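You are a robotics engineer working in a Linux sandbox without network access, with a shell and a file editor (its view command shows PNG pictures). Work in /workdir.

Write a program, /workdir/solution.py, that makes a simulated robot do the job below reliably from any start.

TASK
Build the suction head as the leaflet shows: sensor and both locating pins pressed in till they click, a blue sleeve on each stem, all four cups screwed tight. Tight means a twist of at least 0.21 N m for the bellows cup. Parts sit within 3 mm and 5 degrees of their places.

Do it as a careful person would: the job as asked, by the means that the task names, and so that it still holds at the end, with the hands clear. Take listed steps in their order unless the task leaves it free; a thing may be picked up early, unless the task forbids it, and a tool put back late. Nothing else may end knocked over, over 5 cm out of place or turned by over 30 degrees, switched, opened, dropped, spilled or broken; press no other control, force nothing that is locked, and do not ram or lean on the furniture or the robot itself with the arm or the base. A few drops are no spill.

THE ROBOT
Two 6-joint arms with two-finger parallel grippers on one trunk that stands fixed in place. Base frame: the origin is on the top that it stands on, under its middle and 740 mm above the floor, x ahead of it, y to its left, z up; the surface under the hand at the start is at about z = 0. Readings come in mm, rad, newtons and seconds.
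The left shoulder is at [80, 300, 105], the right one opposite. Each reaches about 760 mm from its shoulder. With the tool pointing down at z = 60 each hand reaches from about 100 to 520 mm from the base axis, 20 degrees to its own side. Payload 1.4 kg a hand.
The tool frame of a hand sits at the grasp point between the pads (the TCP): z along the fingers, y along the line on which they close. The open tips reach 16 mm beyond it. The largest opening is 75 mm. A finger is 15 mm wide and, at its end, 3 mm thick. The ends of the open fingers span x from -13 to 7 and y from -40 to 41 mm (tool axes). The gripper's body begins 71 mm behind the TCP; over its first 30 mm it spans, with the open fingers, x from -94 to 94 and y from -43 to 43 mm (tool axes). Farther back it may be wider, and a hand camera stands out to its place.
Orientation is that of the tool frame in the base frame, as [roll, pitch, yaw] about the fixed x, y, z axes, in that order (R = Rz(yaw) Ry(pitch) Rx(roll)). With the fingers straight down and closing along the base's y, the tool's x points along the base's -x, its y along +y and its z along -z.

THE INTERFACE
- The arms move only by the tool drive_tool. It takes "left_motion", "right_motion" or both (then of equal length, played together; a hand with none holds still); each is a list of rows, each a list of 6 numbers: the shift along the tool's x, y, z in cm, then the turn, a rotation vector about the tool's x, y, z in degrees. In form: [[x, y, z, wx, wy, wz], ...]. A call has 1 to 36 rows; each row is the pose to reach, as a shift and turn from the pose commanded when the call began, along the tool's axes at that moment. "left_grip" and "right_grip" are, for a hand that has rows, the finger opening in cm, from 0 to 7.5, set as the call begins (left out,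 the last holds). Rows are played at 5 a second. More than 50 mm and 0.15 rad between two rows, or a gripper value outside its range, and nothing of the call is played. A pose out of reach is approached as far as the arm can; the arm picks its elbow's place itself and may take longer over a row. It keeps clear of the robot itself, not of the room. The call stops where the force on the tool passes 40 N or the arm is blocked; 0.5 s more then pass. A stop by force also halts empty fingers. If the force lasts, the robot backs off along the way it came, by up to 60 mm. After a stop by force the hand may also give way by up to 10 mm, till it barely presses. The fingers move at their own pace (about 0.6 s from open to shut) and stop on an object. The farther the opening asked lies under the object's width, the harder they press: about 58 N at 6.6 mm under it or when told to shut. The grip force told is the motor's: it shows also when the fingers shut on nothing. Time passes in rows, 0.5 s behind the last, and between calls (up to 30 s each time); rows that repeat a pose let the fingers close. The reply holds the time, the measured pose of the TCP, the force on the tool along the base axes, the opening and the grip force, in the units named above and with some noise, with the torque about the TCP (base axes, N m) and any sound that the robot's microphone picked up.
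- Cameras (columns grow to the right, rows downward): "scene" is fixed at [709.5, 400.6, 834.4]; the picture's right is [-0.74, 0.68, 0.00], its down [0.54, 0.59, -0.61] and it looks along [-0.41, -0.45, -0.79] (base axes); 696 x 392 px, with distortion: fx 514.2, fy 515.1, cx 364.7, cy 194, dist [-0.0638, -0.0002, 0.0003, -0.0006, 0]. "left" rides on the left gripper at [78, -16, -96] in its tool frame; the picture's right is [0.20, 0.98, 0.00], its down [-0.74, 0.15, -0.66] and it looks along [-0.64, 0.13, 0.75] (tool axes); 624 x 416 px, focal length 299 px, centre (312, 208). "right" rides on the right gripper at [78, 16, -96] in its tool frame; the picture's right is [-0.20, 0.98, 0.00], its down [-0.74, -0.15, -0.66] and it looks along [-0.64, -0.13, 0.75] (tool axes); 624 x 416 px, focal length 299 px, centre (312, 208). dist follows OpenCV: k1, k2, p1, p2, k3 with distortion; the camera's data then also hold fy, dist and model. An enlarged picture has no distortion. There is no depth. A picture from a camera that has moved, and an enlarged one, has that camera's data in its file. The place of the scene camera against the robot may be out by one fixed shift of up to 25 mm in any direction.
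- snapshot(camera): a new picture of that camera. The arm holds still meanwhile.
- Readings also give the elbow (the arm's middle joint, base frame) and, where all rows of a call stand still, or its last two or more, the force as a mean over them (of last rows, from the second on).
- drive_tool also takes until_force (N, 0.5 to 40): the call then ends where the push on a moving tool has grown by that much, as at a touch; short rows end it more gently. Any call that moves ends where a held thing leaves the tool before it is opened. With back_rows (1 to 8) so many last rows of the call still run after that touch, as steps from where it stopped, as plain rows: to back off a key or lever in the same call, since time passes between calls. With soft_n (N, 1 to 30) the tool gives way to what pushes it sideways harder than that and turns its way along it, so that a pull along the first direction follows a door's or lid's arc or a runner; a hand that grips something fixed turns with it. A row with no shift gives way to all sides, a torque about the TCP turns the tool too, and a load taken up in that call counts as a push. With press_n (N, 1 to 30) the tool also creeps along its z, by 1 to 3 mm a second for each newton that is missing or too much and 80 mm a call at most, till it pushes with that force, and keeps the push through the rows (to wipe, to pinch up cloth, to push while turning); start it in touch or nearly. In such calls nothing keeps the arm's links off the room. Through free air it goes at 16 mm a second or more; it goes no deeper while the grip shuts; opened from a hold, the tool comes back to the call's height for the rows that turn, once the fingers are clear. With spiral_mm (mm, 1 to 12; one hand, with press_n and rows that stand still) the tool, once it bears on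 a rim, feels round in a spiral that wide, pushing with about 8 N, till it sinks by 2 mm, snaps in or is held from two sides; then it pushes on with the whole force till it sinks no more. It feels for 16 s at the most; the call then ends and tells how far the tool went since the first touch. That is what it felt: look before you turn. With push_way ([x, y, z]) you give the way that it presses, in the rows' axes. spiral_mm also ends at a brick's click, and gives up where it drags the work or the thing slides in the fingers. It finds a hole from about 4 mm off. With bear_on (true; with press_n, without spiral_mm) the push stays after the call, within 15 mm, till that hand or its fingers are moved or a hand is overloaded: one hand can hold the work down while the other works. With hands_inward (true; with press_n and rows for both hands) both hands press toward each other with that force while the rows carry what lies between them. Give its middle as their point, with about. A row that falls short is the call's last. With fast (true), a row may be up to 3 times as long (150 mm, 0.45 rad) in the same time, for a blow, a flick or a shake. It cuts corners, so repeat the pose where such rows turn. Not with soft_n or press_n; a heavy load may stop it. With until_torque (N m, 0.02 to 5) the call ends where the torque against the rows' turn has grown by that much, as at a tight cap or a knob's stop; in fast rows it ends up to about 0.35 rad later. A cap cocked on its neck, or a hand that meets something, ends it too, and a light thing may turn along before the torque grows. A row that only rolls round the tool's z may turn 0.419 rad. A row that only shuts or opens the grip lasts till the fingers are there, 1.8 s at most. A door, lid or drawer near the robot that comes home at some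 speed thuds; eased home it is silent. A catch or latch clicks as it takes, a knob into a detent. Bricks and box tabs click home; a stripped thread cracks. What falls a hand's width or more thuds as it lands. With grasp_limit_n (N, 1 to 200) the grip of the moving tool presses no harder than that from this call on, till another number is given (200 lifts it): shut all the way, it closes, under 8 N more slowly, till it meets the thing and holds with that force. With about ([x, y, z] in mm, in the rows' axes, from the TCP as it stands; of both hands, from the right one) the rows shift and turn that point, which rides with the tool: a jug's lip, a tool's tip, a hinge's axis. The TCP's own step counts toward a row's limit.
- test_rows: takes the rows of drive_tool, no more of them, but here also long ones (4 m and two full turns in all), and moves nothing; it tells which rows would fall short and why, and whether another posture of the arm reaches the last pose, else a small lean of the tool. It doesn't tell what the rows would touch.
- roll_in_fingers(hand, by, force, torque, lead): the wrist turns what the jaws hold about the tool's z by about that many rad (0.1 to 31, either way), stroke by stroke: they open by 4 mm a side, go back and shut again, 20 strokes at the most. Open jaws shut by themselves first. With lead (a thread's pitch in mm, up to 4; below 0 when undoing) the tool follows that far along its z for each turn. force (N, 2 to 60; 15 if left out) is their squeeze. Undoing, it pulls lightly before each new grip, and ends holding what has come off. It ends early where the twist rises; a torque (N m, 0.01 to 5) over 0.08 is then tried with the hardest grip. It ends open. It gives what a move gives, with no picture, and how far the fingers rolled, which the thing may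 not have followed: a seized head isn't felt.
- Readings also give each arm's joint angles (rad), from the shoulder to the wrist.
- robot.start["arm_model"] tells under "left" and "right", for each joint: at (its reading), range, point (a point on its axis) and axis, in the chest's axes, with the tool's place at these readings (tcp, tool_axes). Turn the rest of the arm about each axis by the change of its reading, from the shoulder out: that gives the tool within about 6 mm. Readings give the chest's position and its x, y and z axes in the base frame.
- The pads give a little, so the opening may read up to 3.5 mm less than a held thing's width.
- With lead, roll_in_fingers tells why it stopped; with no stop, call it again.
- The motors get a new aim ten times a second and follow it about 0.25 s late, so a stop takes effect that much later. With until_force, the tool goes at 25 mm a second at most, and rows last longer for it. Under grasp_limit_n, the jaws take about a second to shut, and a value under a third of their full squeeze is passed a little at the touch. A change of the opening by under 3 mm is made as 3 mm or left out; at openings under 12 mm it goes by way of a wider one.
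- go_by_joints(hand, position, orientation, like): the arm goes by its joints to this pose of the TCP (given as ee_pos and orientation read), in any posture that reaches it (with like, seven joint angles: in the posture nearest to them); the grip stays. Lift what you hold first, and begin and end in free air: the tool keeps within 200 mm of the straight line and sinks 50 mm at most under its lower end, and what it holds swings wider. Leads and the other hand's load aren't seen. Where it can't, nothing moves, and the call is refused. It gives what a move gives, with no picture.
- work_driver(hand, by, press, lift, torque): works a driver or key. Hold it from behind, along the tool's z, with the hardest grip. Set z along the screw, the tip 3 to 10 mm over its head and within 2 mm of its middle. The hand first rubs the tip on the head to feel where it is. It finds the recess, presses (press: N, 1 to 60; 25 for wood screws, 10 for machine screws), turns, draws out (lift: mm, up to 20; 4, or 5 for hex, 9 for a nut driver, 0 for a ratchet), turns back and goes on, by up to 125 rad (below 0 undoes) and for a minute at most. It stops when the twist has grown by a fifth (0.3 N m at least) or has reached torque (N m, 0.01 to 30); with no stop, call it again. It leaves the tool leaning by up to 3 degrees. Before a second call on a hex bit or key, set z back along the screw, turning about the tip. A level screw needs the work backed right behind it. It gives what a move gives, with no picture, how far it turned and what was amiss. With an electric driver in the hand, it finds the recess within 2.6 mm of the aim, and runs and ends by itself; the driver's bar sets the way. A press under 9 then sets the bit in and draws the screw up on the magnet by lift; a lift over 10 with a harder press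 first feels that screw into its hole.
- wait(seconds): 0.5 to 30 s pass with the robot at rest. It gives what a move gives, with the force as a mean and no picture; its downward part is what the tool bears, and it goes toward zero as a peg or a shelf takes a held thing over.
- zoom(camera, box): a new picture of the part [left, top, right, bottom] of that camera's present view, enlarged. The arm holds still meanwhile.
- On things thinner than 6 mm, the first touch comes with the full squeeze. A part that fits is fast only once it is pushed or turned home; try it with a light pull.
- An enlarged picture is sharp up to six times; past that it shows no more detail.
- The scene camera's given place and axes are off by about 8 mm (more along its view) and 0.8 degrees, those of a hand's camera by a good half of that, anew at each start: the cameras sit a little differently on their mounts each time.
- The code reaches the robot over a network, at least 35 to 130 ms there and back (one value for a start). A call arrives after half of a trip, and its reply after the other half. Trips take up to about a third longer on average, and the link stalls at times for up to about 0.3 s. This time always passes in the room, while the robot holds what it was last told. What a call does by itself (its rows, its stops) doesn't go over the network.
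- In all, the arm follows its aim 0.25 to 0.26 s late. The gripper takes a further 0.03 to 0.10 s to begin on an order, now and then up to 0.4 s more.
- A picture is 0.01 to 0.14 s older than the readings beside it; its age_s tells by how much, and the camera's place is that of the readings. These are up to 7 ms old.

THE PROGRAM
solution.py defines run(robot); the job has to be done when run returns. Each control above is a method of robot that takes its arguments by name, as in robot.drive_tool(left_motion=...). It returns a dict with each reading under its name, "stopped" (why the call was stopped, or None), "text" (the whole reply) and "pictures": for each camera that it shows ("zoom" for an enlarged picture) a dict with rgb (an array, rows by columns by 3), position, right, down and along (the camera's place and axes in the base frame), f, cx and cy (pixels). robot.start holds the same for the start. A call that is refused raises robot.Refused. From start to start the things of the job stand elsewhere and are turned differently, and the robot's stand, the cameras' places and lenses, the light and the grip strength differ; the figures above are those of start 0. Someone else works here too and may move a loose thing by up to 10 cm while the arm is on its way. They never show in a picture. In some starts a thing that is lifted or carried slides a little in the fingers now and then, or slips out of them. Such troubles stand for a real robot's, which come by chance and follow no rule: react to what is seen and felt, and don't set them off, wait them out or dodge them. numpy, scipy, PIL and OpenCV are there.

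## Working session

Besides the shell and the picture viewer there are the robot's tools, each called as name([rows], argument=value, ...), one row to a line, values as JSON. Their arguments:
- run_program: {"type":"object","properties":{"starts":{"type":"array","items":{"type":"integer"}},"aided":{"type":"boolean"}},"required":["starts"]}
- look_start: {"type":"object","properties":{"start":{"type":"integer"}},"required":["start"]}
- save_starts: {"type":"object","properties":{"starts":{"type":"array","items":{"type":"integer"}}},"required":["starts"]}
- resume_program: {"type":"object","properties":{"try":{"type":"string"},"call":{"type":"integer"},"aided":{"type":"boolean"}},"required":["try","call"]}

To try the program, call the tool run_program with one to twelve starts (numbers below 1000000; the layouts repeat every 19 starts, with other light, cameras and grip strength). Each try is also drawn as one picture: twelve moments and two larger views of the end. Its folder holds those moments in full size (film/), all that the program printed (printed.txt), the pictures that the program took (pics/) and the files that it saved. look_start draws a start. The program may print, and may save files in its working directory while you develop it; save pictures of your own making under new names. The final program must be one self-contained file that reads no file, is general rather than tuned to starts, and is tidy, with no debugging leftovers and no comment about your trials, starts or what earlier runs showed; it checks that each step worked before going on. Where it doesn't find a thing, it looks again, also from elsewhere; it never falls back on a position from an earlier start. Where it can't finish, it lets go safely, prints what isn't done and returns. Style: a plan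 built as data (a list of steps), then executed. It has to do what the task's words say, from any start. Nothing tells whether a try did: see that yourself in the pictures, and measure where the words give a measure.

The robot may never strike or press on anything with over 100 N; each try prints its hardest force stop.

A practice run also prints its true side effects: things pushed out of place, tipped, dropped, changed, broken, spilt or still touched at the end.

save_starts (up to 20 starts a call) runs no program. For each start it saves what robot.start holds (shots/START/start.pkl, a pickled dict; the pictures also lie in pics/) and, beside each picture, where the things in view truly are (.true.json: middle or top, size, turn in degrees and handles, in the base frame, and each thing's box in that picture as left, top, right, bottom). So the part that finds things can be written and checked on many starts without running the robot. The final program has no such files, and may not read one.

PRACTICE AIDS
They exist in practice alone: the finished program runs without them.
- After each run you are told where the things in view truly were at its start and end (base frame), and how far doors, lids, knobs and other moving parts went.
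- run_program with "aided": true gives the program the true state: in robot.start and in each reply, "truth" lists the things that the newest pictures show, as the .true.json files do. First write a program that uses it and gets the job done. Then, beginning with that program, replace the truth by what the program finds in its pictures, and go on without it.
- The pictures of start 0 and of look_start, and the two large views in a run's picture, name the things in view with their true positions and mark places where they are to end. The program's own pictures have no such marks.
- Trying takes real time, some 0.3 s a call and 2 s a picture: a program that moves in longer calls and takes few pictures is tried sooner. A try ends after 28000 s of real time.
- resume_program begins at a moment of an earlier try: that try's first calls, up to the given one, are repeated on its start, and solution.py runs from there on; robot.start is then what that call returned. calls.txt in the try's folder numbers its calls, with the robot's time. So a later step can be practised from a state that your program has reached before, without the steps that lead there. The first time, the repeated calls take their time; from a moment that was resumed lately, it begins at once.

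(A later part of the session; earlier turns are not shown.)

```bash
cd /workdir && cat src/g_arm.py
```

```text
# ---------------------------------------------------------------- one arm

FRICTION = np.array([3.0, 10.5, 9.5, 6.0, 5.0, 6.5]) / 1000
STIFFNESS = np.array([80.0, 80.0, 80.0, 10.0, 10.0, 10.0])
OPEN = 75.0
# What calibration finds: the joints' offsets, the tool's residual pose, and how the whole arm is
# shifted and turned about the place that its TCP has in the reference posture.
REFERENCE = np.array([0, 0.44, 1.35, 1.35, 0, 0])
FAULTS_EXPECTED = np.array([[0, 0.019, 0, 0, 0, 0], [0, 0, -3, 0, -0.007, 0], [0, 0, 1, -0.002, -0.02, 0]])
FAULTS_SPREAD = np.array([[0.007, 0.008, 0.01, 0.045, 0.04, 0.04], [0.6, 0.6, 1.2, 0.004, 0.004, 0.004],
                          [1.5, 1.5, 1.5, 0.005, 0.006, 0.006]])


def frames_for(hand, faults):
    """The poses that go before and behind the arm's ideal one to give the tool's true pose."""
    end = small_pose(faults[1])
    ideal, faulty = tool_of(hand, REFERENCE), tool_of(hand, REFERENCE + faults[0]) @ end
    return pose(ideal[:3, 3]) @ small_pose(faults[2]) @ pose(-faulty[:3, 3]), end


def way_up(height, aside):
    """A shift to this height, which goes all the way aside in its first 12 mm."""
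    return UP * height + np.multiply(aside, min(height / 12, 1))


class Arm:
    """An arm with soft joints. Its postures and poses are true ones: readings plus calibration."""

    def __init__(self, robot, hand):
        self.robot, self.hand = robot, hand
        self.forget_calibration()
        self.heard = ""
        self.take_readings(robot.start)
        self.aim, self.opening = self.read, OPEN
        self.told_mount = inverse(tool_of(hand, self.read)) @ View(robot.start["pictures"][hand]).told
        self.mount, self.mount_fits = self.told_mount, []
        self.held = self.grip = self.taken_with = None

    def forget_calibration(self):
        self.faults, self.sightings = FAULTS_EXPECTED, []
        self.stand, self.end = frames_for(self.hand, self.faults)

    def take_readings(self, reply):
        axes = Rotation.from_euler("xyz", reply[self.hand + "_orientation"]).as_matrix()
        self.read = posture_of(self.hand, pose(reply[self.hand + "_ee_pos"], axes))
        self.width = reply[self.hand + "_width"]
        self.force = np.array(reply[self.hand + "_contact_force"])
        self.torque = np.array(reply[self.hand + "_wrist_torque"])
        self.heard += reply["text"].partition("heard")[2].split("\n")[0]

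    @property
    def posture(self):
        return self.read + self.faults[0]

    @property
    def tool(self):
        return self.tool_in(self.posture)

    def tool_in(self, posture):
        return self.stand @ tool_of(self.hand, posture) @ self.end

    def posture_for(self, tool, tipping=0.0):
        """The posture for the tool's pose, tipped outward by up to so much if need be; or None."""
        axis = unit(np.cross(tool[:3, 3] - BASES[self.hand], UP))
        for angle in np.arange(0, tipping + 1e-6, 2 * DEG):
            tipped = pose(tool[:3, 3], cv2.Rodrigues(axis * angle)[0] @ tool[:3, :3])
            posture = posture_of(self.hand, inverse(self.stand) @ tipped @ inverse(self.end))
            if posture is not None and leeway(posture - self.faults[0]) > 0.03:
                return posture
        return None

    def reach(self, tool):
        """The posture for a pose that has to be reached."""
        posture = self.posture_for(tool)
        if posture is None:
            raise Setback("a pose is out of reach")
        return posture

    def column(self, tool, heights, straight=0.0, aside=(0, 0, 0)):
        """Postures with the tool raised by these heights, unturned up to straight; or None."""
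        postures = []
        for height in heights:
            tipping = 0.5 * DEG * max(height - straight, 0)
            postures.append(self.posture_for(shifted(tool, way_up(height, aside)), tipping))
            if postures[-1] is None:
                return None
        return postures

    def carried(self, opening, kind=None, grip=None):
        """Balls that fill the hand and what it holds."""
        balls = hand_balls(self.hand, opening)
        if kind is not None:
            radius = kind.shape.radius
            axis = np.linspace(0.7 * radius, kind.shape.height - 0.7 * radius, 4)[:, None] * UP
            balls = np.vstack([balls, np.c_[apply(grip, axis), np.full(4, radius)]])
        return np.c_[apply(self.end, balls[:, :3]), balls[:, 3]]

    def fill(self, postures, carried):
        """Centres and radii of the balls that fill the arm in each posture."""
        centres, radii = arm_balls(self.hand, postures, carried)
        return apply(self.stand, centres), radii

    def balls(self, posture=None):
        """Balls that fill the whole arm in a posture, or as it stands."""
        centres, radii = self.fill(self.posture if posture is None else posture, self.carried(self.width))
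        return np.vstack([np.c_[centres[0], radii], [(*BASES[self.hand][:2], 30, 50)]])

    # -- moving

    def rows_to(self, aims):
        back = inverse(tool_of(self.hand, self.aim))
        return [(six_of(back @ tool_of(self.hand, aim)) / np.repeat([10, DEG], 3)).round(4).tolist() for aim in aims]

    def is_let_through(self, path):
        """Whether the robot, which keeps clear of its own body, would let the arm follow the postures."""
        lead_in = np.linspace(self.posture, path[0], 9)[1:]
        text = self.robot.test_rows(**{self.hand + "_motion": self.rows_to([*lead_in, *path] - self.faults[0])})["text"]
        short = re.findall(r"\d+", text.partition("fall short:")[2].partition("(")[0])
        return all(int(row) <= len(lead_in) for row in short)

    def drive(self, aims, opening=None, **options):
        """Commands the joints through these readings, one row each."""
        while len(aims):
            rows = list(itertools.takewhile(lambda row: norm(row[3:]) < 160, self.rows_to(aims[:36])))
            order = {self.hand + "_motion": rows}
            if opening is not None:
                self.opening, order[self.hand + "_grip"], opening = opening, float(opening) / 10, None
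            reply = self.robot.drive_tool(**order, **options)
            self.take_readings(reply)
            self.aim, aims = aims[len(rows) - 1], aims[len(rows):]
            if reply["stopped"]:
                self.aim = self.read + self.lead_for((0, 0, 0), -self.force, -self.torque)
                raise Stop(f"the {self.hand} arm stopped: {reply['stopped']}")

    def follow(self, path, step=24.0, opening=None, push=None, **options):
        """Leads the joints along the postures, each ahead by its friction.

        A push is a further lead of the joints, built up on the way; with one, the hand may be held back.
        """
        start = before = turning = self.posture
        slack = np.clip(self.aim - self.read, -FRICTION, FRICTION)
        lead, aims, way = self.aim - self.read - slack, [], np.sign(slack)
        for goal in path:
            count = int(max(travel(before, goal) / step, np.abs(goal - before).sum() / 0.13)) + 1
            for posture in np.linspace(before, goal, count + 1)[1:]:
                moving = np.abs(posture - before) > 2e-5
                turning = np.where(moving & (np.sign(posture - before) != way), before, turning)
                way = np.where(moving, np.sign(posture - before), way)
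                slack = np.clip(slack + 60 * (posture - before), -FRICTION, FRICTION)
                aims.append(posture - self.faults[0] + slack)
                before = posture
        aims = np.array(aims) + np.linspace(lead, np.zeros(6) if push is None else push, len(aims) + 1)[1:]
        aims = np.clip(aims, LOWEST + [0, 0, -0.05, 0.004, 0.004, 0.004], HIGHEST - 0.004)
        self.drive(self.in_rows(aims) + [aims[-1]], opening, **options)
        if push is None and norm(self.force) > 12 and norm((self.tool - self.tool_in(path[-1]))[:3, 3]) > 8:
            raise Stop(f"something holds the {self.hand} hand back")
        if push is None:
            sliding = ((self.posture - turning) * way > 1e-3) & ((self.posture != start) | (turning != start))
            self.aim = self.read + np.where(sliding, way * FRICTION, np.clip(self.aim - self.read, -FRICTION, FRICTION))

    def in_rows(self, aims, step=45.0):
        """The aims, with more between them where one row would be too long."""
        rows = [self.aim]
        for aim in aims:
            change = six_of(inverse(tool_of(self.hand, rows[-1])) @ tool_of(self.hand, aim))
            count = int(max(norm(change[:3]) / step, norm(change[3:]) / 0.14)) + 1
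            rows += list(np.linspace(rows[-1], aim, count + 1)[1:])
        return rows[1:]

    def relax(self):
        """Stops bearing on anything."""
        self.follow([self.posture])

    def set_fingers(self, opening):
        self.drive([self.aim] * 3, opening)
        if opening:
            self.aim = self.read + np.clip(self.aim - self.read, -FRICTION, FRICTION)

    @property
    def is_empty(self):
        return self.opening > 0 or self.width < 5

    def holds(self, kind):
        """Whether the fingers are shut on something as wide as a part of this kind."""
        return self.opening == 0 and abs(self.width + 1.4 - kind.width) < 2.2

    def lead_for(self, point, force=(0, 0, 0), torque=(0, 0, 0)):
        """How far the joints have to be led to bear on a point of the tool with a force and a torque."""
        tool = self.tool

        def motion(posture):
            moved = self.tool_in(posture)
            return np.r_[apply(moved, point) / 1000, six_of(moved @ inverse(tool))[3:]]

        return np.r_[force, torque] @ jacobian(motion, self.posture)[1] / STIFFNESS

    def ease_onto(self, tool):
        """Comes down to the pose so that every joint arrives as it moves when the tool goes on down."""
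        ends = self.column(tool, (0, 6))
        if ends is None:
            raise Setback("a pose is out of reach")
        goal, way = ends[0], ends[0] - ends[1]
        lead_in = np.where(way >= 0, 1, -1) * np.maximum(np.abs(way), 2.5 / LEVERS)
        self.follow([goal - lead_in, goal - 0.5 * lead_in], step=5)
        self.follow([goal], step=3)

    # -- looking

    def look(self, box=None):
        """The hand camera's picture, or an enlargement of a box of it."""
        view = View(picture_from(self.robot, self.hand, box))
        if box is None and len(self.mount_fits) < 3 and self.width > OPEN - 1:
            self.find_mount(view)
        view.camera = self.tool @ self.mount
        for hull in Fingers(self.width).hulls():
            view.block(apply(self.tool, hull), view.f / 150)
        return view

    def find_mount(self, view):
        """Finds how the camera sits on the hand from where it shows the open fingers."""
        fit = find_edges([view], Fingers(OPEN), lambda x: inverse(self.told_mount @ small_pose(x)), np.zeros(6),
                         np.array([3, 3, 5, 0.006, 0.006, 0.006]), grid((9, 1), (9, 1), (12, 4), 0, 0, 0))
        if fit.share > 0.7:
            self.mount_fits.append(fit.x)
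            self.mount = self.told_mount @ small_pose(np.median(self.mount_fits, 0))

    def calibrate(self, plate, spread):
        """Fits the arm's faults and the plate's place to all sightings of the plate; returns that place."""
        def misfit(x):
            stand, end = frames_for(self.hand, x[:18].reshape(3, 6))
            cameras = stand @ links(self.hand, reads + x[:6])[-1] @ end @ self.mount
            errors = inverse(plate @ flat_pose(*x[18:])) @ cameras @ seen
            gaps = np.c_[errors[:, :3, 3] / 0.6, Rotation.from_matrix(errors[:, :3, :3]).as_rotvec() / 0.004]
            return np.r_[(gaps * trust).ravel(),
                         (x - np.r_[FAULTS_EXPECTED.ravel(), 0, 0, 0]) / np.r_[FAULTS_SPREAD.ravel(), spread]]

        reads, seen = (np.array(column) for column in zip(*self.sightings))
        x, trust = np.r_[self.faults.ravel(), 0, 0, 0], np.ones((len(reads), 1))
        for _ in range(6):
            gaps, slope = jacobian(misfit, x, 1e-6)
            x = x - np.linalg.lstsq(slope, gaps, rcond=None)[0]
            left = misfit(x)[:-len(x)].reshape(-1, 6) / trust
            trust = (1 + np.mean(left ** 2, 1, keepdims=True) / 4) ** -0.4
        self.faults = x[:18].reshape(3, 6)
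        self.stand, self.end = frames_for(self.hand, self.faults)
        DUMP['sightings', self.hand] = (list(self.sightings), self.mount, plate @ flat_pose(*x[18:]))  #DEV
        return plate @ flat_pose(*x[18:])
```

```bash
cd /workdir && cat runs/055_start472/printed.txt; ls runs/055_start472/pics | wc -l; ls runs/055_start472; cat q33.py; cat calls.py; cat show.py | head -40
```

```text
Trying again to press the sensor in: no sensor is to be found within reach.
Trying again to press the sensor in: no sensor is to be found within reach.
Trying again to press the sensor in: no sensor is to be found within reach.
The suction head is built.
1198
calls.txt
film
film.png
pics
printed.txt
solution.py
import sys,glob,cv2,numpy as np,os
run=sys.argv[1];ims=[]
for n in sys.argv[2:]:
    f=glob.glob(f'runs/{run}/pics/{int(n):03d}_*.png')[0]
    im=cv2.imread(f);s=min(320/im.shape[1],240/im.shape[0]);im=cv2.resize(im,None,fx=s,fy=s,interpolation=cv2.INTER_AREA)
    c=np.zeros((240,320,3),np.uint8);c[:im.shape[0],:im.shape[1]]=im;cv2.putText(c,n,(4,18),0,0.6,(0,255,255),2);ims.append(c)
while len(ims)%5: ims.append(ims[0]*0)
cv2.imwrite('v/a.png',np.vstack([np.hstack(ims[i:i+5]) for i in range(0,len(ims),5)]))
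import sys,pickle
exec(open('/workdir/dev.py').read())
st,rec=pickle.load(open(f'/workdir/runs/{sys.argv[1]}/rec.pkl','rb'))
for i in range(int(sys.argv[2]),int(sys.argv[3])+1):
    n,k,o=rec[i-1]
    if n=='drive_tool':
        h='left' if 'left_motion' in k else 'right';q=posture_of(h,tp(o,h))
        print(i,len(k[h+'_motion']),k.get(h+'_grip',''),np.array(k[h+'_motion'][-1]).round(1),'->',np.array(o[h+'_ee_pos']),q,np.array(o[h+'_contact_force']),o[h+'_width'],(o['stopped'] or '')[:70],o['text'].partition('heard')[2][:30].split('\n')[0])
import sys,cv2,numpy as np
# show.py RUN n1 n2 ... -> v/a.png (each overlay scaled to width W)
run=sys.argv[1];W=1100;ims=[]
for n in sys.argv[2:]:
    im=cv2.imread(f'/workdir/runs/{run}/f{int(n):03}.jpg');s=W/1872;im=cv2.resize(im,None,fx=s,fy=s,interpolation=cv2.INTER_AREA)
    c=np.zeros((im.shape[0],W,3),np.uint8);c[:,:im.shape[1]]=im[:,:W];cv2.putText(c,n,(5,20),0,.7,(255,0,255),2);ims.append(c)
cv2.imwrite('/workdir/v/a.png',np.vstack(ims))
```

```bash
cd /workdir && cat src/h_work.py
```

```text
# ---------------------------------------------------------------- the robot at the bench

FLOOR = 62.0
HOVER = 3.0
PLAY = 9.0
REGRIP_COST = 20.0
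TUCKED = 0.24
LEANS = np.array([0, 10, 20, 28, 36, 43, 48, -14, -26]) * DEG
GRIP_POINT = np.array([1.0, 0, 11.0])
SURROUNDINGS = Slab(50, 50, -30, []).hull()


def grip_for(kind, lean):
    """The pose in the tool's frame of a standing part that is taken with this lean."""
    axes = hand_axes(0, lean)
    return inverse(pose(UP * (kind.hold + kind.spare * abs(np.sin(lean))) - axes @ GRIP_POINT, axes))


def perch(swing, roll=0.0, tuck=0.0):
    """A high, drawn-in posture from which the hand camera overlooks the bench."""
    return np.array([swing, -0.1 - tuck, 1.75 + tuck, 1.3, 0, roll])


def is_in_sight(arm, posture, point, obstacles):
    eye = (arm.tool_in(posture) @ arm.mount)[:3, 3]
    return obstacles.distance(np.linspace(point, eye, 20)[1:], 20.0).min() > 0


class Cell:
    """Both arms and the bench: getting about, looking round and measuring."""

    def __init__(self, robot):
        self.robot, self.bench = robot, Bench()
        self.arms = [Arm(robot, hand) for hand in BASES]
        self.homes = {arm: perch(arm.read[0], arm.read[5]) for arm in self.arms}
        self.filled = np.vstack([arm.balls() for arm in self.arms])
        self.scene_fault = np.eye(4)
        self.busy = None

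    # -- getting about

    def obstacles(self, arm, without=None):
        found = self.bench.obstacles(without)
        for other in self.arms:
            if other is not arm:
                balls = other.balls(self.homes[other] if other is self.busy else None)
                found.balls = np.vstack([found.balls, balls[balls[:, 3] > 9]])
        return found

    def load(self, arm):
        return arm.carried(max(arm.width, arm.opening), arm.held and arm.held.kind, arm.grip)

    def rise(self, arm, height=None):
        """Lifts the hand by the height, or until it and what it holds are over the things on the table."""
        if height is None:
            balls = self.load(arm)
            height = FLOOR + 12 - (apply(arm.tool @ inverse(arm.end), balls[:, :3])[:, 2] - balls[:, 3]).min()
        heights = np.linspace(0, height, 2 + int(abs(height) / 8))[1:]
        while height > 1 and len(heights):
            path = arm.column(arm.tool, heights, straight=-8)
            if path is not None:
                return arm.follow(path, step=12)
            heights = heights[:-1]

    def go(self, arm, goal, opening=None):
        """Moves through free air."""
        if self.busy not in (None, arm):
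            idle, self.busy = self.busy, None
            self.go(idle, self.homes[idle])
        self.busy = arm
        self.rise(arm)
        obstacles, balls = self.obstacles(arm), self.load(arm)
        if opening is not None and opening > arm.width:
            balls = np.vstack([balls, arm.carried(opening)])
        for wanted in (22, 10):
            way = find_way(lambda q: obstacles.clearance(arm, q, balls, FLOOR), arm.posture, goal, wanted)
            if way is not None:
                arm.follow(way[1:], opening=opening)
                break
        if way is None or norm((arm.tool - arm.tool_in(goal))[:3, 3]) > 25:
            raise Setback(f"the {arm.hand} arm finds no free way")

    def find_home(self, arm):
        """A perch near the arm's present posture that keeps well off everything."""
        postures = np.array([perch(arm.read[0] + swing, arm.read[5], tuck)
                             for swing in np.linspace(-0.6, 0.6, 9) for tuck in (0, TUCKED / 2, TUCKED)])
        postures = postures[np.abs(postures[:, 0]) < 1.7]
        gaps = self.obstacles(arm).clearance(arm, postures, self.load(arm), FLOOR)
        return postures[np.argmax(np.minimum(gaps, 40) - 0.06 * travel(postures, arm.posture))]

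    def perches(self, arm, tuck=0.0):
        ahead = bearing(self.bench.plate[:3, 3] - BASES[arm.hand])
        postures = [perch(np.clip(ahead + k * 0.62, -1.7, 1.7), 0, tuck) for k in (0, 1, -1, 2, -2)]
        gaps = self.obstacles(arm).clearance(arm, np.array(postures), self.load(arm), FLOOR)
        return [posture for posture, gap in zip(postures, gaps) if gap > 25] or [self.homes[arm]]

    # -- looking round

    def block_robot(self, view, arms, grow):
        view.block_balls(MAST, grow - 10)
        for arm in self.arms:
            view.block(patch(38 + grow, 102 + grow, 0, 70) + BASES[arm.hand] * (1, 1, 0))
        for arm in arms:
            view.block_balls(arm.balls(), grow)

    def scene_view(self, box=None):
        view = View(picture_from(self.robot, "scene", box))
        view.camera = view.told @ self.scene_fault
        self.block_robot(view, self.arms, 5)
        view.blocked[view.orange() > 0.5] = 0
        return view

    def hand_view(self, arm, box=None):
        view = arm.look(box)
        self.block_robot(view, [other for other in self.arms if other is not arm], 8)
        return view

    def hand_views(self, arm, points, margin=12):
        """The hand camera's whole picture, and an enlargement of the part that shows the points."""
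        whole = self.hand_view(arm)
        return [whole, self.hand_view(arm, whole.box_round(points, margin))]

    def scene_overlooks(self):
        return overlooks(View(self.robot.start["pictures"]["scene"]), self.bench.plate[:3, 3])

    def survey_from_above(self):
        if self.scene_overlooks():
            view = self.scene_view()
            self.bench.follow_leaflet(view)
            self.bench.survey(view, 7.0)

    def survey_by_hand(self, arm, view):
        if arm.held:
            view.block(apply(arm.tool @ arm.grip, arm.held.kind.shape.hull() * 1.2))
        self.bench.survey(view, 5.0)

    def by_use(self):
        """The arms, the one that is at work first."""
        return sorted(self.arms, key=lambda arm: (not arm.sightings, arm is not self.busy))

    def views_all_over(self, near):
        """Gives ever new views of the table, most of them round a point, each with the camera that took it."""
        spots = self.bench.table_spots() + 10 * UP
        worth = 1 / (1 + (norm((spots - near)[:, :2]) / 100) ** 2)
        for arm in self.by_use():
            untried = norm(spots - BASES[arm.hand]) < 760
            cameras = [(functools.partial(self.hand_view, arm), 0.85), (self.scene_view, 0.15)]
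            with suppress(Setback):
                self.calibrate(arm)
                while (worth * untried).max() > 0.01:
                    spot = spots[np.argmax(worth * untried)]
                    untried &= norm(spots - spot) > 45
                    for posture in self.viewpoints(arm, spot, 1):
                        with suppress(Setback):
                            self.go(arm, posture, OPEN)
                        log(' lookout', arm.hand, spot, (worth * untried).max())  #DEV
                        for camera, gain in cameras[:1 + self.scene_overlooks()]:
                            view = camera()
                            yield view, camera
                            worth *= 1 - gain * view.read(view.blocked == 0, spots) * overlooks(view, spots)

    def leads(self, kind, near):
        """Gives parts of this kind that may be there, as more and more of the bench is seen."""
        def is_fresh(spot):
            return sum(norm((spot - other)[:2]) < 20 for other in tried) < 3

        bench, known, tried = self.bench, list(self.bench.parts), []
        yield from sorted(bench.in_empty_slots(kind), key=lambda part: norm(part.spot - near))
        for view, camera in self.views_all_over(near):
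            spots = sorted(filter(is_fresh, bench.unknown_things(view)), key=lambda spot: norm(spot - near))[:3]
            bench.survey(view, 7.0)
            found = [part for part in bench.parts_of(kind) if part not in known and is_fresh(part.spot)]
            tried += [part.spot for part in found] * 2 or spots
            if not found:
                found = [bench.recognised(camera(view.box_round(spot + SURROUNDINGS)), kind, spot) for spot in spots]
            yield from filter(None, found)

    def find_another(self, kind, near):
        """Searches the bench, if a part of this kind is lacking, for one that rests in whatever way."""
        return self.bench.lacks(kind) and any(self.confirm(part) for part in self.leads(kind, near))

    def by_nearness(self):
        """The arms, the one nearer to the plate first."""
        return sorted(self.arms, key=lambda arm: norm(self.bench.plate[:3, 3] - BASES[arm.hand]))

    def first_looks(self):
        """Gives ever new views of a bench that is hardly known yet; the arms move only drawn in."""
        yield [self.scene_view()]
        for arm in self.arms:
            self.homes[arm] = perch(arm.read[0], arm.read[5], TUCKED)
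            arm.follow([self.homes[arm]])
        yield [self.scene_view()] + [self.hand_view(arm) for arm in self.arms]
        arm = self.by_nearness()[0]
        for posture in self.perches(arm, TUCKED)[:3]:
            with suppress(Setback):
                self.go(arm, posture)
            yield [self.scene_view(), self.hand_view(arm)]

    def locate(self):
        """Finds the plate and the leaflet roughly; while they do not show plainly, it looks from more places."""
        for views in self.first_looks():
            for view in views:
                clarity = self.bench.find_plate(view)
            for view in views:
                self.bench.follow_leaflet(view)
            self.bench.set_walls(self.filled)
            if clarity > 0.6:
                return
        if clarity < 0.25:
            raise Setback("the plate and the leaflet are not to be seen")

    def get_ready(self):
        """Finds the plate, and calibrates the arm nearer to it and the scene camera."""
        self.locate()
        bench, (main, other) = self.bench, self.by_nearness()
        self.homes = {arm: self.find_home(arm) for arm in self.arms}
        if norm((other.tool - bench.plate)[:2, 3]) < 250:
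            self.go(other, self.homes[other])
        self.calibrate(main)
        with suppress(Setback):
            ahead = bearing(bench.leaflet[:3, 3] - BASES[main.hand])
            self.go(main, min(self.perches(main), key=lambda posture: abs(posture[0] - ahead)))
            bench.follow_leaflet(self.hand_view(main))
        bench.set_walls(self.filled)
        bench.doubt = 8.0
        self.homes = {arm: self.find_home(arm) for arm in self.arms}
        self.go(other, self.homes[other])
        bench.doubt = 0.0
        with suppress(Setback):
            self.step_aside(main)
        self.calibrate_scene_camera()

    def take_stock(self):
        """Surveys the bench and searches for what is hidden, so that no part is in the way unknown."""
        self.survey_from_above()
        for kind in (SENSORS, SLEEVES, CUPS):
            for _ in range(kind.count):
                if not self.find_another(kind, self.bench.plate[:3, 3]):
                    break

    def step_aside(self, arm):
        """Perches the arm where it hides least of the plate and its surroundings from the scene camera."""
        def hidden(posture):
            view = View(self.robot.start["pictures"]["scene"])
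            view.block_balls(arm.balls(posture), 10)
            return sum(view.read(view.blocked, apply(self.bench.plate, points)).mean()
                       for points in (patch(100, 65, 0, 20), patch(350, 180, -40, 35)))

        self.go(arm, min(self.perches(arm), key=hidden))

    def calibrate_scene_camera(self):
        """Finds the scene camera's true pose from where it shows the plate."""
        plate, whole = self.bench.plate, self.scene_view()
        guess, score = best_placing(whole, Colours(whole).plate_marks(), plate[:2, 3], 80, 6, [bearing(plate[:, 0])])
        guess = shifted(guess, UP * PLATE_TOP) if score > 0.25 else plate
        close = self.scene_view(whole.box_round(apply(guess, PLATE.hull()), 8))
        x = np.r_[(plate - guess)[:3, 3] @ whole.told[:3, :3], 0, 0, 0]
        self.scene_fault, spread = small_pose(x), np.array([14, 14, 14, 0.008, 0.008, 0.008])

        def place_of(y):
            return inverse(whole.told @ small_pose(y)) @ plate

        x = fit_edges([whole], PLATE, place_of, x, np.zeros(6), spread, (3, 3, 2)).x
        fit = fit_edges([close], PLATE, place_of, x, np.zeros(6), spread, (6, 4, 3, 2))
        log('scene', score, (plate - guess)[:2, 3], fit.x[:3], fit.x[3:] / DEG, fit.share, fit.count, show=([close], PLATE, fit))  #DEV
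        if fit.share > 0.4:
            self.scene_fault = small_pose(fit.x)

    # -- measuring

    def viewpoints(self, arm, point, count, part=None, covered=False):
        """Postures that show the point, or the part there, and differ from each other as much as they can."""
        obstacles, postures, chosen = self.obstacles(arm, part), [], []
        ahead = bearing(point - BASES[arm.hand])
        for heading, lean, back, height in itertools.product(
                ahead + np.arange(-90, 91, 30) * DEG, (0, 0.2, 0.4), (30, 90, 150, 220), (128, 163)):
            position = point * (1, 1, 0) - turn("z", heading)[:, 0] * back + UP * height
            tool = pose(position, hand_axes(heading, lean))
            seen, posture = unit(apply(inverse(tool @ arm.mount), point)), arm.posture_for(tool)
            if posture is not None and leeway(posture) > 0.1 and abs(seen[0]) < 0.3 and -0.42 < seen[1] < -0.08:
                if covered or is_in_sight(arm, posture, point, obstacles):
                    postures.append(posture)
        if postures:
            gaps = obstacles.clearance(arm, np.array(postures), arm.carried(OPEN), FLOOR)
            postures = np.array(postures)[gaps >= min(15, np.median(gaps))]
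            away = -travel(postures, np.median(postures, 0))
            for _ in range(min(count, len(postures))):
                chosen.append(postures[away.argmax()])
                away = np.min([travel(postures, posture) for posture in chosen], 0)
        return chosen

    def plate_postures(self, arm, count):
        return self.viewpoints(arm, self.bench.plate[:3, 3], count, covered=True)

    def confirm(self, part):
        """Tells whether a hand camera makes the part out from some place; if not, it is forgotten."""
        parts = self.bench.parts
        if part not in parts:
            parts.append(part)
        places = ((arm, posture) for arm in self.by_use() for posture in self.viewpoints(arm, part.middle, 3, part))
        for arm, posture in itertools.islice(places, 3):
            with suppress(Setback):
                self.calibrate(arm)
                self.go(arm, posture, OPEN)
                if self.sight_part(arm, part) or self.sight_anew(arm, part):
                    return True
            if part not in parts:
                return False
        parts.remove(part)
        return False

    def calibrate(self, arm):
        """Shows the plate to the hand camera from several postures, unless that has been done."""
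        for posture in self.plate_postures(arm, 12) if len(arm.sightings) < 3 else ():
            with suppress(Setback):
                self.go(arm, posture, OPEN)
                view = self.hand_view(arm)
                if arm.mount_fits and self.sight_plate(arm, [view]) is not None and self.bench.doubt:
                    self.bench.follow_leaflet(view)
            if len(arm.sightings) >= 5:
                return
        if len(arm.sightings) < 3:
            raise Setback(f"the {arm.hand} hand's camera does not make out the plate")

    def fit_plate(self, arm, views):
        """The plate's pose in the camera's frame, or None. If it is not where expected, it is sought farther."""
        def place_of(x):
            return expected @ small_pose(x)

        def tried(x, spread, least):
            nearby = grid((6, 1), (6, 1), (3, 3), 0, 0, 0)
            fit = find_edges(views[:1], shape, place_of, x, spread, nearby, (5, 4, 3, 2), keep=2)
            fit = fit_edges(views, shape, place_of, fit.x, np.zeros(6), spread, (2, 1.5))
            log('  plate', fit.x[:3], fit.x[3:] / DEG, fit.share, fit.count, show=(views, shape, fit))  #DEV
            return fit if fit.share > least and fit.count > 60 else None

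        expected = inverse(views[0].camera) @ self.bench.plate
        screens = [(arm.held.kind.shape, inverse(self.bench.plate) @ arm.tool @ arm.grip)] if arm.held else []
        shape = Group([(PLATE, np.eye(4))] + self.bench.fixtures(), screens)
        narrow, wide = np.array([3, 3, 2, 0.01, 0.01, 0.01]), np.array([20, 20, 12, 0.05, 0.05, 0.06])
        fit = tried(np.zeros(6), *((narrow, 0.5) if len(arm.sightings) >= 3 else (wide, 0.72)))
        if fit is None:
            rough = find_edges([views[0].coarse(views[0].orange(), 3)], PLATE, place_of, np.zeros(6), wide,
                               grid((45, 3), (45, 3), (14, 7), 0, 0, (0.2, 0.05)), (5, 4, 3, 2))
            fit = tried(rough.x, wide, 0.72)
        return fit and fit.place

    def sight_plate(self, arm, views):
        """The plate's pose as these views show it, or None. It also goes into the arm's calibration."""
        place = self.fit_plate(arm, views)
        if place is None:
            return None
        if not arm.held or len(arm.sightings) < 14:
            arm.sightings.append((arm.read, place))
            alone = not any(other.sightings for other in self.arms if other is not arm)
            found = arm.calibrate(self.bench.plate, (30, 30, 0.1) if alone else (1, 1, 0.004))
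            self.bench.plate = found if alone else self.bench.plate
            for view in views:
                view.camera = arm.tool @ arm.mount
        return views[0].camera @ place

    def sight_holder(self, views, reach):
        """Measures where the holder stands; tells whether it was made out."""
        bench, camera = self.bench, views[0].camera
        expected = inverse(camera) @ shifted(bench.holder, UP * (HOLDER_TOP - bench.holder[2, 3]))
        stock = [part for part in bench.parts if part.slot is not None]
        members = [(part.kind.shape, pose((part.slot, 0, -HOLDER_DEPTH))) for part in stock]
        group = Group([(HOLDER, np.eye(4))] + members, bench.screens(bench.holder, stock))
        trials = grid((reach, 1), (reach, 1), (3, 3), (0.004 * reach, 0.02))
        fit = find_edges(views[:1], group, lambda x: expected @ flat_pose(x[0], x[1], x[3], x[2]), np.zeros(4),
                         np.array([reach, reach, 1.2, 0.08]), trials, shows=lambda at: apply(camera, at)[:, 2] > 0)
        log('  holder', fit.x, fit.share, fit.count, show=(views, group, fit))  #DEV
        bench.holder_missed = fit.share <= 0.4
        if fit.share > 0.4:
            bench.set_holder(camera @ fit.place, 2.0)
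        return fit.share > 0.4

    def sight_part(self, arm, part):
        """Measures where a loose part rests; tells whether it was made out."""
        def place_of(x):
            return inverse(views[0].camera) @ part.kind.resting(spot + x[:3], part.heading + x[3], part.tip)

        def shows(points):
            return apply(views[0].camera, points)[:, 2] > low

        views, reach = self.hand_views(arm, part.hull(), 12 + 2 * part.doubt), 4 + 2.5 * part.doubt
        made_out = part.slot is None or self.sight_holder(views, reach)
        if made_out:
            shape = Group([(part.kind.shape, np.eye(4))], self.bench.screens(part.place, [part]))
            if part.slot is None:
                spot, low = part.footing, -9
                trials = grid((reach, 0.6), (reach, 0.6), (2, 2), (0.1 * part.lying, 0.05))
            else:
                spot, low, reach, trials = part.spot, HOLDER_TOP - 2, 1.0, grid(0, 0, 0, 0)
            spread = np.array([reach, reach, 0.6, 0.1 * part.lying + 1e-4])
            fit = max((find_edges(order, shape, place_of, np.zeros(4), spread, trials, shows=shows)
                       for order in (views, views[::-1])), key=lambda found: found.share)
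            log('  part', part.kind.name, part.spot, part.tip, fit.x, fit.share, fit.count, show=(views, shape, fit))  #DEV
            made_out = fit.share > 0.48 and fit.count > 30
        if made_out:
            part.spot, part.heading, part.doubt = spot + fit.x[:3], part.heading + fit.x[3], 1.0
            self.bench.block_parts(views[0], [part])
        self.survey_by_hand(arm, views[0])
        return made_out

    def sight_anew(self, arm, part):
        """Like sight_part, for a part that may rest in another way than was thought."""
        if part.slot is not None or part not in self.bench.parts:
            return False
        view = self.hand_views(arm, part.spot + SURROUNDINGS)[1]
        found = self.bench.recognised(view, part.kind, part.footing, [part])
        if found is not None:
            part.spot, part.heading, part.tip, part.doubt = found.spot, found.heading, found.tip, found.doubt
        return found is not None and self.sight_part(arm, part)

    def sight_grip(self, arm, views):
        """Measures how the part sits in the fingers; tells whether it was made out or is merely hidden."""
        def shows(points):
            x, y, z = apply(arm.mount, points).T
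            return (np.abs(y) < arm.width / 2 - 1.5) | (z > Fingers.TIP + 2) | (z < -8)

        def place_of(x):
            return inverse(arm.mount) @ arm.taken_with @ hold @ small_pose(np.r_[x, 0]) @ inverse(hold)

        kind, hold = arm.held.kind, pose(UP * arm.held.kind.hold)
        shape = Group([(kind.shape, np.eye(4))], self.bench.screens(arm.tool @ arm.grip, ()))
        hidden = [view.blocked for view in views]
        for view in views:
            view.blocked = np.zeros_like(view.blocked)
        firm = np.array([0.6, 0.25, 0.6, 0.003, 0.015])
        fit = find_edges(views[::-1], shape, place_of, np.zeros(5), firm, grid((2, 0.5), 0, (2, 0.5), 0, 0),
                         shows=shows, keep=2)
        loose, trials = np.array([6, 0.3, 8, 0.005, 0.08]), grid((10, 0.7), 0, (13, 0.7), 0, (0.2, 0.04))
        slid = max((find_edges(views[::-1], shape, place_of, (0, 0, sunk, 0, 0), loose, trials, shows=shows, keep=3)
                    for sunk in (-2, kind.hold - kind.shape.height + 4)), key=lambda found: found.share)
        for view, blocked in zip(views, hidden):
            view.blocked = blocked
        log('  grip', fit.x[:3], fit.x[3:] / DEG, fit.share, fit.count, '|', slid.x[:3], slid.x[3:] / DEG, slid.share, show=(views, shape, fit))  #DEV
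        if fit.shown < 50:
            return True
        if slid.share > max(fit.share + 0.08 * (norm(fit.x / firm) < 3), 0.5):
            log('! slid', slid.x[:3], slid.x[3:] / DEG, fit.share, slid.share, show=(views, shape, slid))  #DEV
            if norm(slid.x[:3]) > 3:
                print(f"The {kind.name} has slid by {norm(slid.x[:3]):.0f} mm in the fingers.")
            fit, arm.taken_with = slid, arm.mount @ slid.place
        if fit.share > 0.45:
            arm.grip = arm.mount @ fit.place
        return fit.share > 0.45
```

```bash
cd /workdir && cat src/f_bench.py
```

```text
# ---------------------------------------------------------------- finding things on the bench

class Colours:
    """How much each pixel of a view looks like the mat and like the things on it, 0 to 1."""

    def __init__(self, view):
        self.view = view
        green, blue, light = view.ratio(1, 0), view.ratio(2, 1), np.log(view.smooth + 8)
        mat = (green > 0.2) & (blue < 0.25)
        mat = mat if mat.mean() > 0.01 else green >= np.median(green)
        green = green / max(np.median(green[mat]), 0.25)
        blue, light = blue - np.median(blue[mat]), light - np.median(light[mat], 0)
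        dim = np.clip(-light[..., 2] / 0.2 - 1.5, 0, 1)
        self.blue = np.clip((blue - 0.12 - 0.2 * dim) / 0.15, 0, 1)
        self.mat = np.clip((green - 0.3) / 0.3, 0, 1) * (1 - self.blue)
        self.orange = view.orange()
        plain = (1 - self.mat) * (1 - self.blue) * (1 - self.orange)
        self.pale = plain * np.clip(light[..., 0] / 0.4 - 1, 0, 1)
        self.dark = plain * np.clip(-light[..., 1] / 0.3, 0, 1)

    def shown(self, feature):
        """The feature where nothing known stands in the way, else 0."""
        return feature * (self.view.blocked == 0)

    # A mark is (feature, points of a thing, weight): what the picture has to show at these points.

    def plate_marks(self):
        return [(self.shown(self.orange - self.pale - self.mat), patch(88, 54, PLATE_TOP, 13), 1.0),
                (self.shown(self.orange), patch(102, 68, PLATE_TOP - 6, 9, rim=True), -0.6)]

    def leaflet_marks(self):
        points = patch(200, 138, 0, 17)
        tint = sum(depth * ((np.abs(points[:, 0] - u) < width / 2) & (np.abs(points[:, 1] - v) < height / 2))
                   for u, v, width, height, depth in DRAWINGS)
        sheet, mat = apply(SHEET, points).round(3), self.shown(self.mat)
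        return [(self.shown(self.orange), sheet, 6 * (tint - 0.25)), (mat, sheet, -2.0),
                (mat, patch(200, 0, 0, 20) + (0, -108, 0), 0.15)]

    def holder_marks(self, with_sensor):
        cap = ring(3, HOLDER_TOP - HOLDER_DEPTH + SENSOR.height - 1, 3)[0]
        return [(self.shown(self.pale - self.mat), patch(76, 24, HOLDER_TOP, 9), 1.0),
                (self.shown(self.pale - 0.3 * self.mat), patch(92, 40, HOLDER_TOP - 8, 9, rim=True), -0.8),
                (self.shown(self.orange) - 0.7, cap, 0.4 * with_sensor)]

    def part_marks(self, kind):
        if kind is SLEEVES:
            body = np.vstack([ring(7, z, 5)[0] for z in (3, 11, 20)])
            return [(self.shown(self.blue - self.mat), body, 1.0), (self.blue, ring(32, 11, 10)[0], -1.0)]
        body = np.vstack([ring(r, z, 6)[0] for r, z in ((8, 20), (8, 28), (11, 36), (4, 36))])
        around = np.vstack([ring(r, 22, 12)[0] for r in (36, 44)])
        return [(self.shown(self.dark - self.mat), body, 1.0), (0.3 * self.mat - 3 * self.dark, around, 1.0)]


def patch(half_x, half_y, z, step, rim=False):
    """Points that fill a level rectangle, or only its rim."""
    xs, ys = (np.linspace(-half, half, 1 + int(2 * half / step)) for half in (half_x, half_y))
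    return np.array([(x, y, z) for x in xs for y in ys if not rim or abs(x) == half_x or abs(y) == half_y])


def placings(view, marks, middle, span, step, yaws):
    """A thing's scores at the flat poses round the middle, as [yaw, x, y], and the steps in x and y."""
    border = int(max(norm(points[:, :2]).max() for _, points, _ in marks) / step) + 1
    steps = np.arange(-int(span / step) - border, int(span / step) + border + 1) * step
    ground = np.stack(np.meshgrid(middle[0] + steps, middle[1] + steps, 0, indexing="ij"), -1)[:, :, 0]
    size = len(steps) - 2 * border
    scores = np.zeros((len(yaws), size, size), np.float32)
    for feature, points, weight in marks:
        weights = np.broadcast_to(np.float32(weight / len(points)), len(points))
        for z in np.unique(points[:, 2]):
            level, chosen = view.read(feature, ground + UP * z), points[:, 2] == z
            for score, yaw in zip(scores, yaws):
                cells = np.rint(points[chosen] @ turn("z", yaw).T / step).astype(int) + border
                for (i, j, _), share in zip(cells, weights[chosen]):
                    score += share * level[i:i + size, j:j + size]
    return scores, steps[border:-border]


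def best_placing(view, marks, middle, span, step, yaws):
    """The flat pose that scores best, refined on a finer grid, and its score."""
    for _ in range(2):
        scores, steps = placings(view, marks, middle, span, step, yaws)
        k, i, j = np.unravel_index(scores.argmax(), scores.shape)
        middle, yaw = (middle[0] + steps[i], middle[1] + steps[j]), yaws[k]
        span, step, yaws = 2 * step, step / 3, yaw + np.linspace(-6, 6, 9) * DEG
    return flat_pose(*middle, yaw), float(scores.max())


def guesses(view, marks, step, degrees):
    """A thing's best placings ahead of the robot, one for every 30 degrees by which it may be turned."""
    return [best_placing(view, marks, (350, 0), 480, step, yaws)
            for yaws in np.arange(0, degrees, 6).reshape(-1, 5) * DEG]


def overlooks(view, point):
    """Whether the view looks down on the point steeply enough to place things there."""
    return unit(view.camera[:3, 3] - point)[..., 2] > 0.35


def score_at(view, marks, place):
    return sum(np.mean(view.read(feature, apply(place, points)) * weight) for feature, points, weight in marks)


def peaks(view, marks, middle, span, least):
    """The places of a round thing that score above the least, with their scores, best first."""
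    scores, steps = placings(view, marks, middle, span, 3.0, [0.0])
    scores, found = cv2.GaussianBlur(scores[0], (0, 0), 0.8), []
    while scores.max() > least:
        i, j = np.unravel_index(scores.argmax(), scores.shape)
        found.append((np.array([middle[0] + steps[i], middle[1] + steps[j], 0.0]), float(scores.max())))
        cv2.circle(scores, (int(j), int(i)), 8, 0.0, -1)
    return found


# ---------------------------------------------------------------- what is known of the bench

@dataclass(eq=False)
class Part:
    """A part that is not yet built in. It rests on the spot, which is off by up to doubt.

    It keeps the headings from which it was tried in vain, and the arms that cannot get at it.
    """
    kind: Kind
    spot: np.ndarray
    doubt: float
    heading: float = 0.0
    tip: float = 0.0
    slot: float = None
    tried: tuple = ()
    barred: tuple = ()

    @property
    def place(self):
        return self.kind.resting(self.spot, self.heading, self.tip)

    @property
    def middle(self):
        return apply(self.place, UP * self.kind.shape.height / 2)

    @property
    def top(self):
        return 2 * self.middle[2] - self.spot[2]

    @property
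    def lying(self):
        return np.sin(self.tip) > 0.5

    @property
    def footing(self):
        """The spot, at the true height of what the part rests on."""
        return np.r_[self.spot[:2], min((0, HOLDER_TOP, PLATE_TOP), key=lambda level: abs(level - self.spot[2]))]

    def hull(self):
        return apply(self.place, self.kind.shape.hull())


class Bench:
    """The plate (the pose of its top), the leaflet, the holder and the parts, as last seen."""

    def __init__(self):
        self.plate = self.leaflet = self.holder = None
        self.plate_guesses, self.leaflet_guesses, self.holder_missed = [], [], True
        self.parts, self.built, self.walls = [], {}, []
        self.ground = [base[:2] for base in BASES.values()]
        self.doubt = 30.0

    def fixtures(self):
        """The turned things on the plate, in its frame."""
        return ([(STEM, pose((*seat, 0))) for seat in STEM_PLACES if (CUPS, seat) not in self.built]
                + [(kind.shape, pose((*seat, height))) for (kind, seat), height in self.built.items()])

    def screens(self, frame, without):
        """What may hide a part from a camera, as shapes with their poses in the frame."""
        body = [(PLATE_BLOCK, np.eye(4)), (FLANGE, pose(-UP * PLATE_TOP))]
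        things = [(shape, self.plate @ place) for shape, place in body + self.fixtures()]
        things += [(part.kind.shape, part.place) for part in self.parts if part not in without]
        return [(shape, inverse(frame) @ place) for shape, place in things if norm((place - frame)[:3, 3]) < 250]

    def parts_of(self, kind):
        return [part for part in self.parts if part.kind is kind]

    def lacks(self, kind):
        """Whether fewer parts of this kind are known than the job takes."""
        return len(self.parts_of(kind)) + sum(built is kind for built, _ in self.built) < kind.count

    def in_empty_slots(self, kind):
        """Parts of this kind as they would stand in those of the holder's slots that are thought empty."""
        filled = [part.slot for part in self.parts]
        return [Part(kind, apply(self.holder, (slot, 0, -HOLDER_DEPTH)), 4.0, slot=slot)
                for fitting, slot in HOLDER_SLOTS if fitting is kind and slot not in filled and self.holder is not None]

    def set_holder(self, place, doubt):
        if self.holder is None:
            self.parts += [Part(kind, place[:3, 3], doubt, slot=slot) for kind, slot in HOLDER_SLOTS]
        elif place[:3, 0] @ self.holder[:3, 0] < 0:
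            place = place @ flat_pose(0, 0, np.pi)
        self.holder, self.holder_missed = place, False
        for part in self.parts:
            if part.slot is not None:
                part.spot, part.doubt = apply(place, (part.slot, 0, -HOLDER_DEPTH)), doubt

    def find_plate(self, view):
        """Finds the plate and the leaflet that faces it, in this view or in earlier ones.

        Returns how plainly the two show, 0 to 1.
        """
        colours, pairs = Colours(view), []
        self.plate_guesses += guesses(view, colours.plate_marks(), 9, 180)
        self.leaflet_guesses += guesses(view, colours.leaflet_marks(), 12, 360)
        for (plate, score), (leaflet, leaflet_score) in itertools.product(self.plate_guesses, self.leaflet_guesses):
            (along, _, _, aside), (_, _, _, behind) = (inverse(leaflet) @ plate)[:2]
            facing = abs(along) > 0.9 and abs(aside) < 300 and 150 < -behind < 400
            pairs.append(((score, facing * leaflet_score / 0.6), plate @ flat_pose(0, 0, np.pi * (along < 0)), leaflet))
        scores, plate, self.leaflet = max(pairs, key=lambda pair: sum(pair[0]))
        self.plate = shifted(plate, UP * PLATE_TOP)
        self.scores = scores  #DEV
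        log('found', *scores, self.plate[:2, 3], bearing(self.plate[:, 0]) / DEG, self.leaflet[:2, 3], bearing(self.leaflet[:, 0]) / DEG)  #DEV
        return min(scores)

    def set_walls(self, balls):
        """Takes walls to stand behind the leaflet and at the bench's end, but beyond these balls."""
        along, back = self.plate[:3, :2].T
        nearest = [(back, back @ self.leaflet[:3, 3] + 100), (along, along @ self.plate[:3, 3] + 630)]
        self.walls = [(way, max(far, (balls[:, :3] @ way + balls[:, 3]).max() + 12)) for way, far in nearest]

    def block_plate(self, view):
        view.block(apply(self.plate, np.vstack([PLATE.corners, PLATE.corners - UP * 22])))
        for side in (-1, 1):
            view.block(apply(self.plate, FITTING * (side, 1, 1)))
        for shape, place in self.fixtures():
            view.block(apply(self.plate @ place, shape.hull()))

    def follow_leaflet(self, view):
        """Measures the leaflet's place if a view shows its edges; one farther off has to fit plainly better."""
        def fitted(place, reach):
            return find_edges([view], LEAFLET, lambda x: inverse(view.camera) @ place @ flat_pose(*x), np.zeros(3),
                              np.array([reach, reach, reach / 250]), grid((reach, 3), (reach, 3), (reach / 200, 0.015)))

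        self.block_plate(view)
        rough = self.followed(view, Colours(view).leaflet_marks(), self.leaflet, 12, 0.3, 0.03)
        near, far = fitted(self.leaflet, 3), max(fitted(self.leaflet, 30), fitted(rough, 30), key=lambda f: f.count)
        fit = far if far.count > 1.2 * near.count else near
        if fit.share > 0.62 and fit.count > 180:
            self.leaflet = view.camera @ fit.place
        self.last_fit = fit  #DEV
        log('leaflet', fit.share, self.leaflet[:2, 3], bearing(self.leaflet[:, 0]) / DEG, fit.count, show=([view], LEAFLET, fit))  #DEV

    def survey(self, view, doubt):
        """Takes in what a view shows of the holder and the parts."""
        colours = Colours(view)
        self.block_plate(view)
        view.block(apply(self.leaflet, LEAFLET_CORNERS * (1.04, 1.08, 1.02)))
        self.survey_holder(view, colours, doubt)
        self.block_parts(view, [part for part in self.parts if part.kind in (SENSORS, PINS) or part.tip])
        for kind, least in ((SLEEVES, 0.4), (CUPS, 0.7)):
            self.survey_parts(view, colours, kind, least, doubt)

    @staticmethod
    def followed(view, marks, place, step, least, gain):
        """The place of a thing that may have been moved: a new one only if that fits plainly better."""
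        yaws = bearing(place[:, 0]) + np.arange(-42, 43, 6) * DEG
        found, score = best_placing(view, marks, place[:2, 3], 130, step, yaws)
        return found if score > max(least, score_at(view, marks, place) + gain) else place

    def survey_holder(self, view, colours, doubt):
        marks = colours.holder_marks(self.holder is None or any(part.slot == 0 for part in self.parts))
        if self.holder_missed:
            place, score = best_placing(view, marks, self.plate[:2, 3], 450, 6, np.arange(0, 180, 7.5) * DEG)
            if score < 0.42 or not self.is_on_table(place[:3, 3], beside_holder=False):
                return
            self.set_holder(shifted(place, UP * HOLDER_TOP), doubt)
        known = flat_pose(*self.holder[:2, 3], bearing(self.holder[:, 0]))
        place = self.followed(view, marks, known, 6, 0.42, 0.15)
        if place is not known:
            self.set_holder(shifted(place, UP * HOLDER_TOP), doubt)
        view.block(apply(self.holder, HOLDER.hull() * 1.05))

    def block_parts(self, view, parts):
        for part in parts:
            view.block(apply(part.place, part.kind.shape.hull() * (1.4, 1.4, 1.05)))

    def is_on_table(self, position, beside_holder=True):
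        """Whether a loose part can stand there: ahead of the robot, beside its feet, and not far from the plate."""
        x, y, _ = apply(inverse(self.plate), position)
        on_foot = norm(position[:2]) < 58 or abs(position[0] - 60) < 44 and abs(abs(position[1]) - 300) < 108
        taken = [(self.plate, (50, 50)), (self.leaflet, (205, 90))]
        if beside_holder and not self.holder_missed:
            taken.append((self.holder, HOLDER.half + 6))
        covered = any((np.abs(apply(inverse(at), position)[:2]) < half).all() for at, half in taken)
        return position[0] > -60 and not on_foot and not covered and abs(x) < 480 and -340 < y < 300

    def survey_parts(self, view, colours, kind, least, doubt):
        seen = []
        for position, _ in peaks(view, colours.part_marks(kind), self.plate[:2, 3], 540, least):
            if not overlooks(view, position + UP * kind.shape.height) or not self.is_on_table(position):
                continue
            known = [(norm((p.middle - position)[:2]), p) for p in self.parts_of(kind) if p not in seen]
            gap, part = min(known, key=lambda pair: pair[0], default=(np.inf, None))
            if gap > 32:
                part = Part(kind, position, doubt)
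                self.parts.append(part)
            elif not part.tip and (doubt < part.doubt or gap > 2.5 * doubt):
                part.spot, part.doubt = position, doubt
            seen.append(part)
        bare = colours.shown(colours.mat)
        for part in [p for p in self.parts_of(kind) if p not in seen]:
            misplaced = part.doubt >= 5 and not self.is_on_table(part.spot)
            if misplaced or view.read(bare, part.middle + patch(6, 6, 0, 4)).mean() > 0.85:
                self.parts.remove(part)

    def forget_doubtful(self):
        """Drops the standing sleeves and cups that were never measured closely, so that they are looked for anew."""
        self.parts = [part for part in self.parts if part.doubt < 5 or part.slot is not None or part.tip]

    def table_spots(self):
        """A grid of places where a loose part can be."""
        return np.array([spot for spot in apply(self.plate, patch(480, 320, -PLATE_TOP, 40)) if self.is_on_table(spot)])

    def unknown_things(self, view):
        """Spots on the plate, the holder and the table where the view shows something not known to be there."""
        def blobs(odd, level, middle, span, least):
            marks = [(odd, np.vstack([ring(r, level + 9, 4)[0] for r in (3, 7)]), 1.0),
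                     (odd, ring(42, level + 9, 10)[0], -1.5)]
            return [spot + UP * level for spot, _ in peaks(view, marks, middle, span, least)]

        def on_top(slab, place, level, colour):
            odd = colours.shown(1 - colour) * view.covered_by(apply(place, slab.corners * 0.95))
            return [spot for spot in blobs(odd, level, place[:2, 3], 120, 0.3)
                    if (np.abs(apply(inverse(place), spot)[:2]) < slab.half).all()]

        colours, blocked = Colours(view), view.blocked.copy()
        self.block_parts(view, self.parts)
        for shape, place in self.fixtures():
            view.block(apply(self.plate @ place, shape.hull() * (1.25, 1.25, 1.03)))
        found = on_top(PLATE, self.plate, PLATE_TOP, colours.orange)
        self.block_plate(view)
        view.block(apply(self.leaflet, LEAFLET_CORNERS * (1.02, 1.04, 1.02)))
        if not self.holder_missed:
            found += on_top(HOLDER, self.holder, HOLDER_TOP, colours.pale)
            view.block(apply(self.holder, HOLDER.hull() * 1.05))
        found += filter(self.is_on_table, blobs(colours.shown(1 - colours.mat), 0, self.plate[:2, 3], 540, 0.4))
        view.blocked = blocked
        return [spot for spot in found if overlooks(view, spot)]

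    def recognised(self, view, kind, spot, without=()):
        """The part of this kind that the view shows resting near the spot in whatever way, or None.

        The sensor's two ends are much alike, but its foot is not orange.
        """
        def tried(heading, tip):
            def place_of(x):
                return inverse(view.camera) @ kind.resting(spot + x[:3], heading + x[3], tip)

            shape = Group([(kind.shape, np.eye(4))], self.screens(kind.resting(spot, heading, tip), without))
            turning = 0.11 if tip == np.pi / 2 else 1e-4
            fit = find_edges([view], shape, place_of, np.zeros(4), np.array([25, 25, 1, turning]),
                             grid((24, 1), (24, 1), 0, (turning, 0.1)), (6, 4, 3, 2), keep=1)
            share = fit.count / max(fit.shown, 0.8 * len(kind.shape.edges(inverse(fit.place)[:3, 3])[0]))
            if kind is SENSORS:
                share -= 0.5 * view.read(orange, apply(view.camera @ fit.place, ring(8, 4, 3)[0])).mean()
            tried.log.append((share, fit.count, heading + fit.x[3], tip, shape, fit))  #DEV
            return share, Part(kind, spot + fit.x[:3], 4.0, heading + fit.x[3], tip)

        tried.log = []  #DEV
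        orange = view.orange()
        ways = [(0.0, 0.0)] + [(0.0, np.pi)] * (kind is CUPS) + [(k * np.pi / 10, np.pi / 2) for k in range(20)]
        share, part = max((tried(*way) for way in ways), key=lambda pair: pair[0])
        tried.log.sort(key=lambda e: -e[0]); log('recognised', kind.name, spot.round(), part.spot.round(), [(round(float(e[0]), 2), e[1], round(e[2] / DEG), round(e[3] / DEG)) for e in tried.log[:3]], show=([view], *tried.log[0][4:]))  #DEV
        return part if share > 0.45 else None

    def obstacles(self, without=None):
        """What the arms keep off, but for one part or what stands at one seat."""
        found = Obstacles()
        grow = self.doubt
        found.add_box(self.plate, PLATE.half[0] + grow, PLATE.half[1] + grow, 20)
        found.add_box(self.plate, FITTING[:, 0].max() + grow, 8 + grow, 20)
        found.add_post(self.plate[:3, 3], FLANGE.radius, FLANGE.height)
        for shape, place in self.fixtures():
            top = apply(self.plate @ place, UP * shape.height)
            if tuple(place[:2, 3]) != without:
                found.add_post(top, shape.radius + grow, top[2])
        found.add_block(self.leaflet, [(normal, far + 8 + 0.6 * grow) for normal, far in LEAFLET_FACES])
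        for normal, distance in self.walls:
            found.add_block(np.eye(4), [(-normal, -distance)])
        if self.holder is not None:
            found.add_box(self.holder, *HOLDER.half)
        for part in self.parts:
            if part is not without:
                shape = part.kind.shape
                for height in np.linspace(3, shape.height - 3, 5) if part.lying else [0]:
                    found.add_post(apply(part.place, UP * height), shape.radius + part.doubt / 2, part.top)
        for base in BASES.values():
            found.add_box(pose((base[0], base[1], 50)), 48, 112)
        found.add_post((0, 0), 52, 55)
        found.add_post((0, 0), 46, 125)
        found.balls = MAST[:9]
        return found
```

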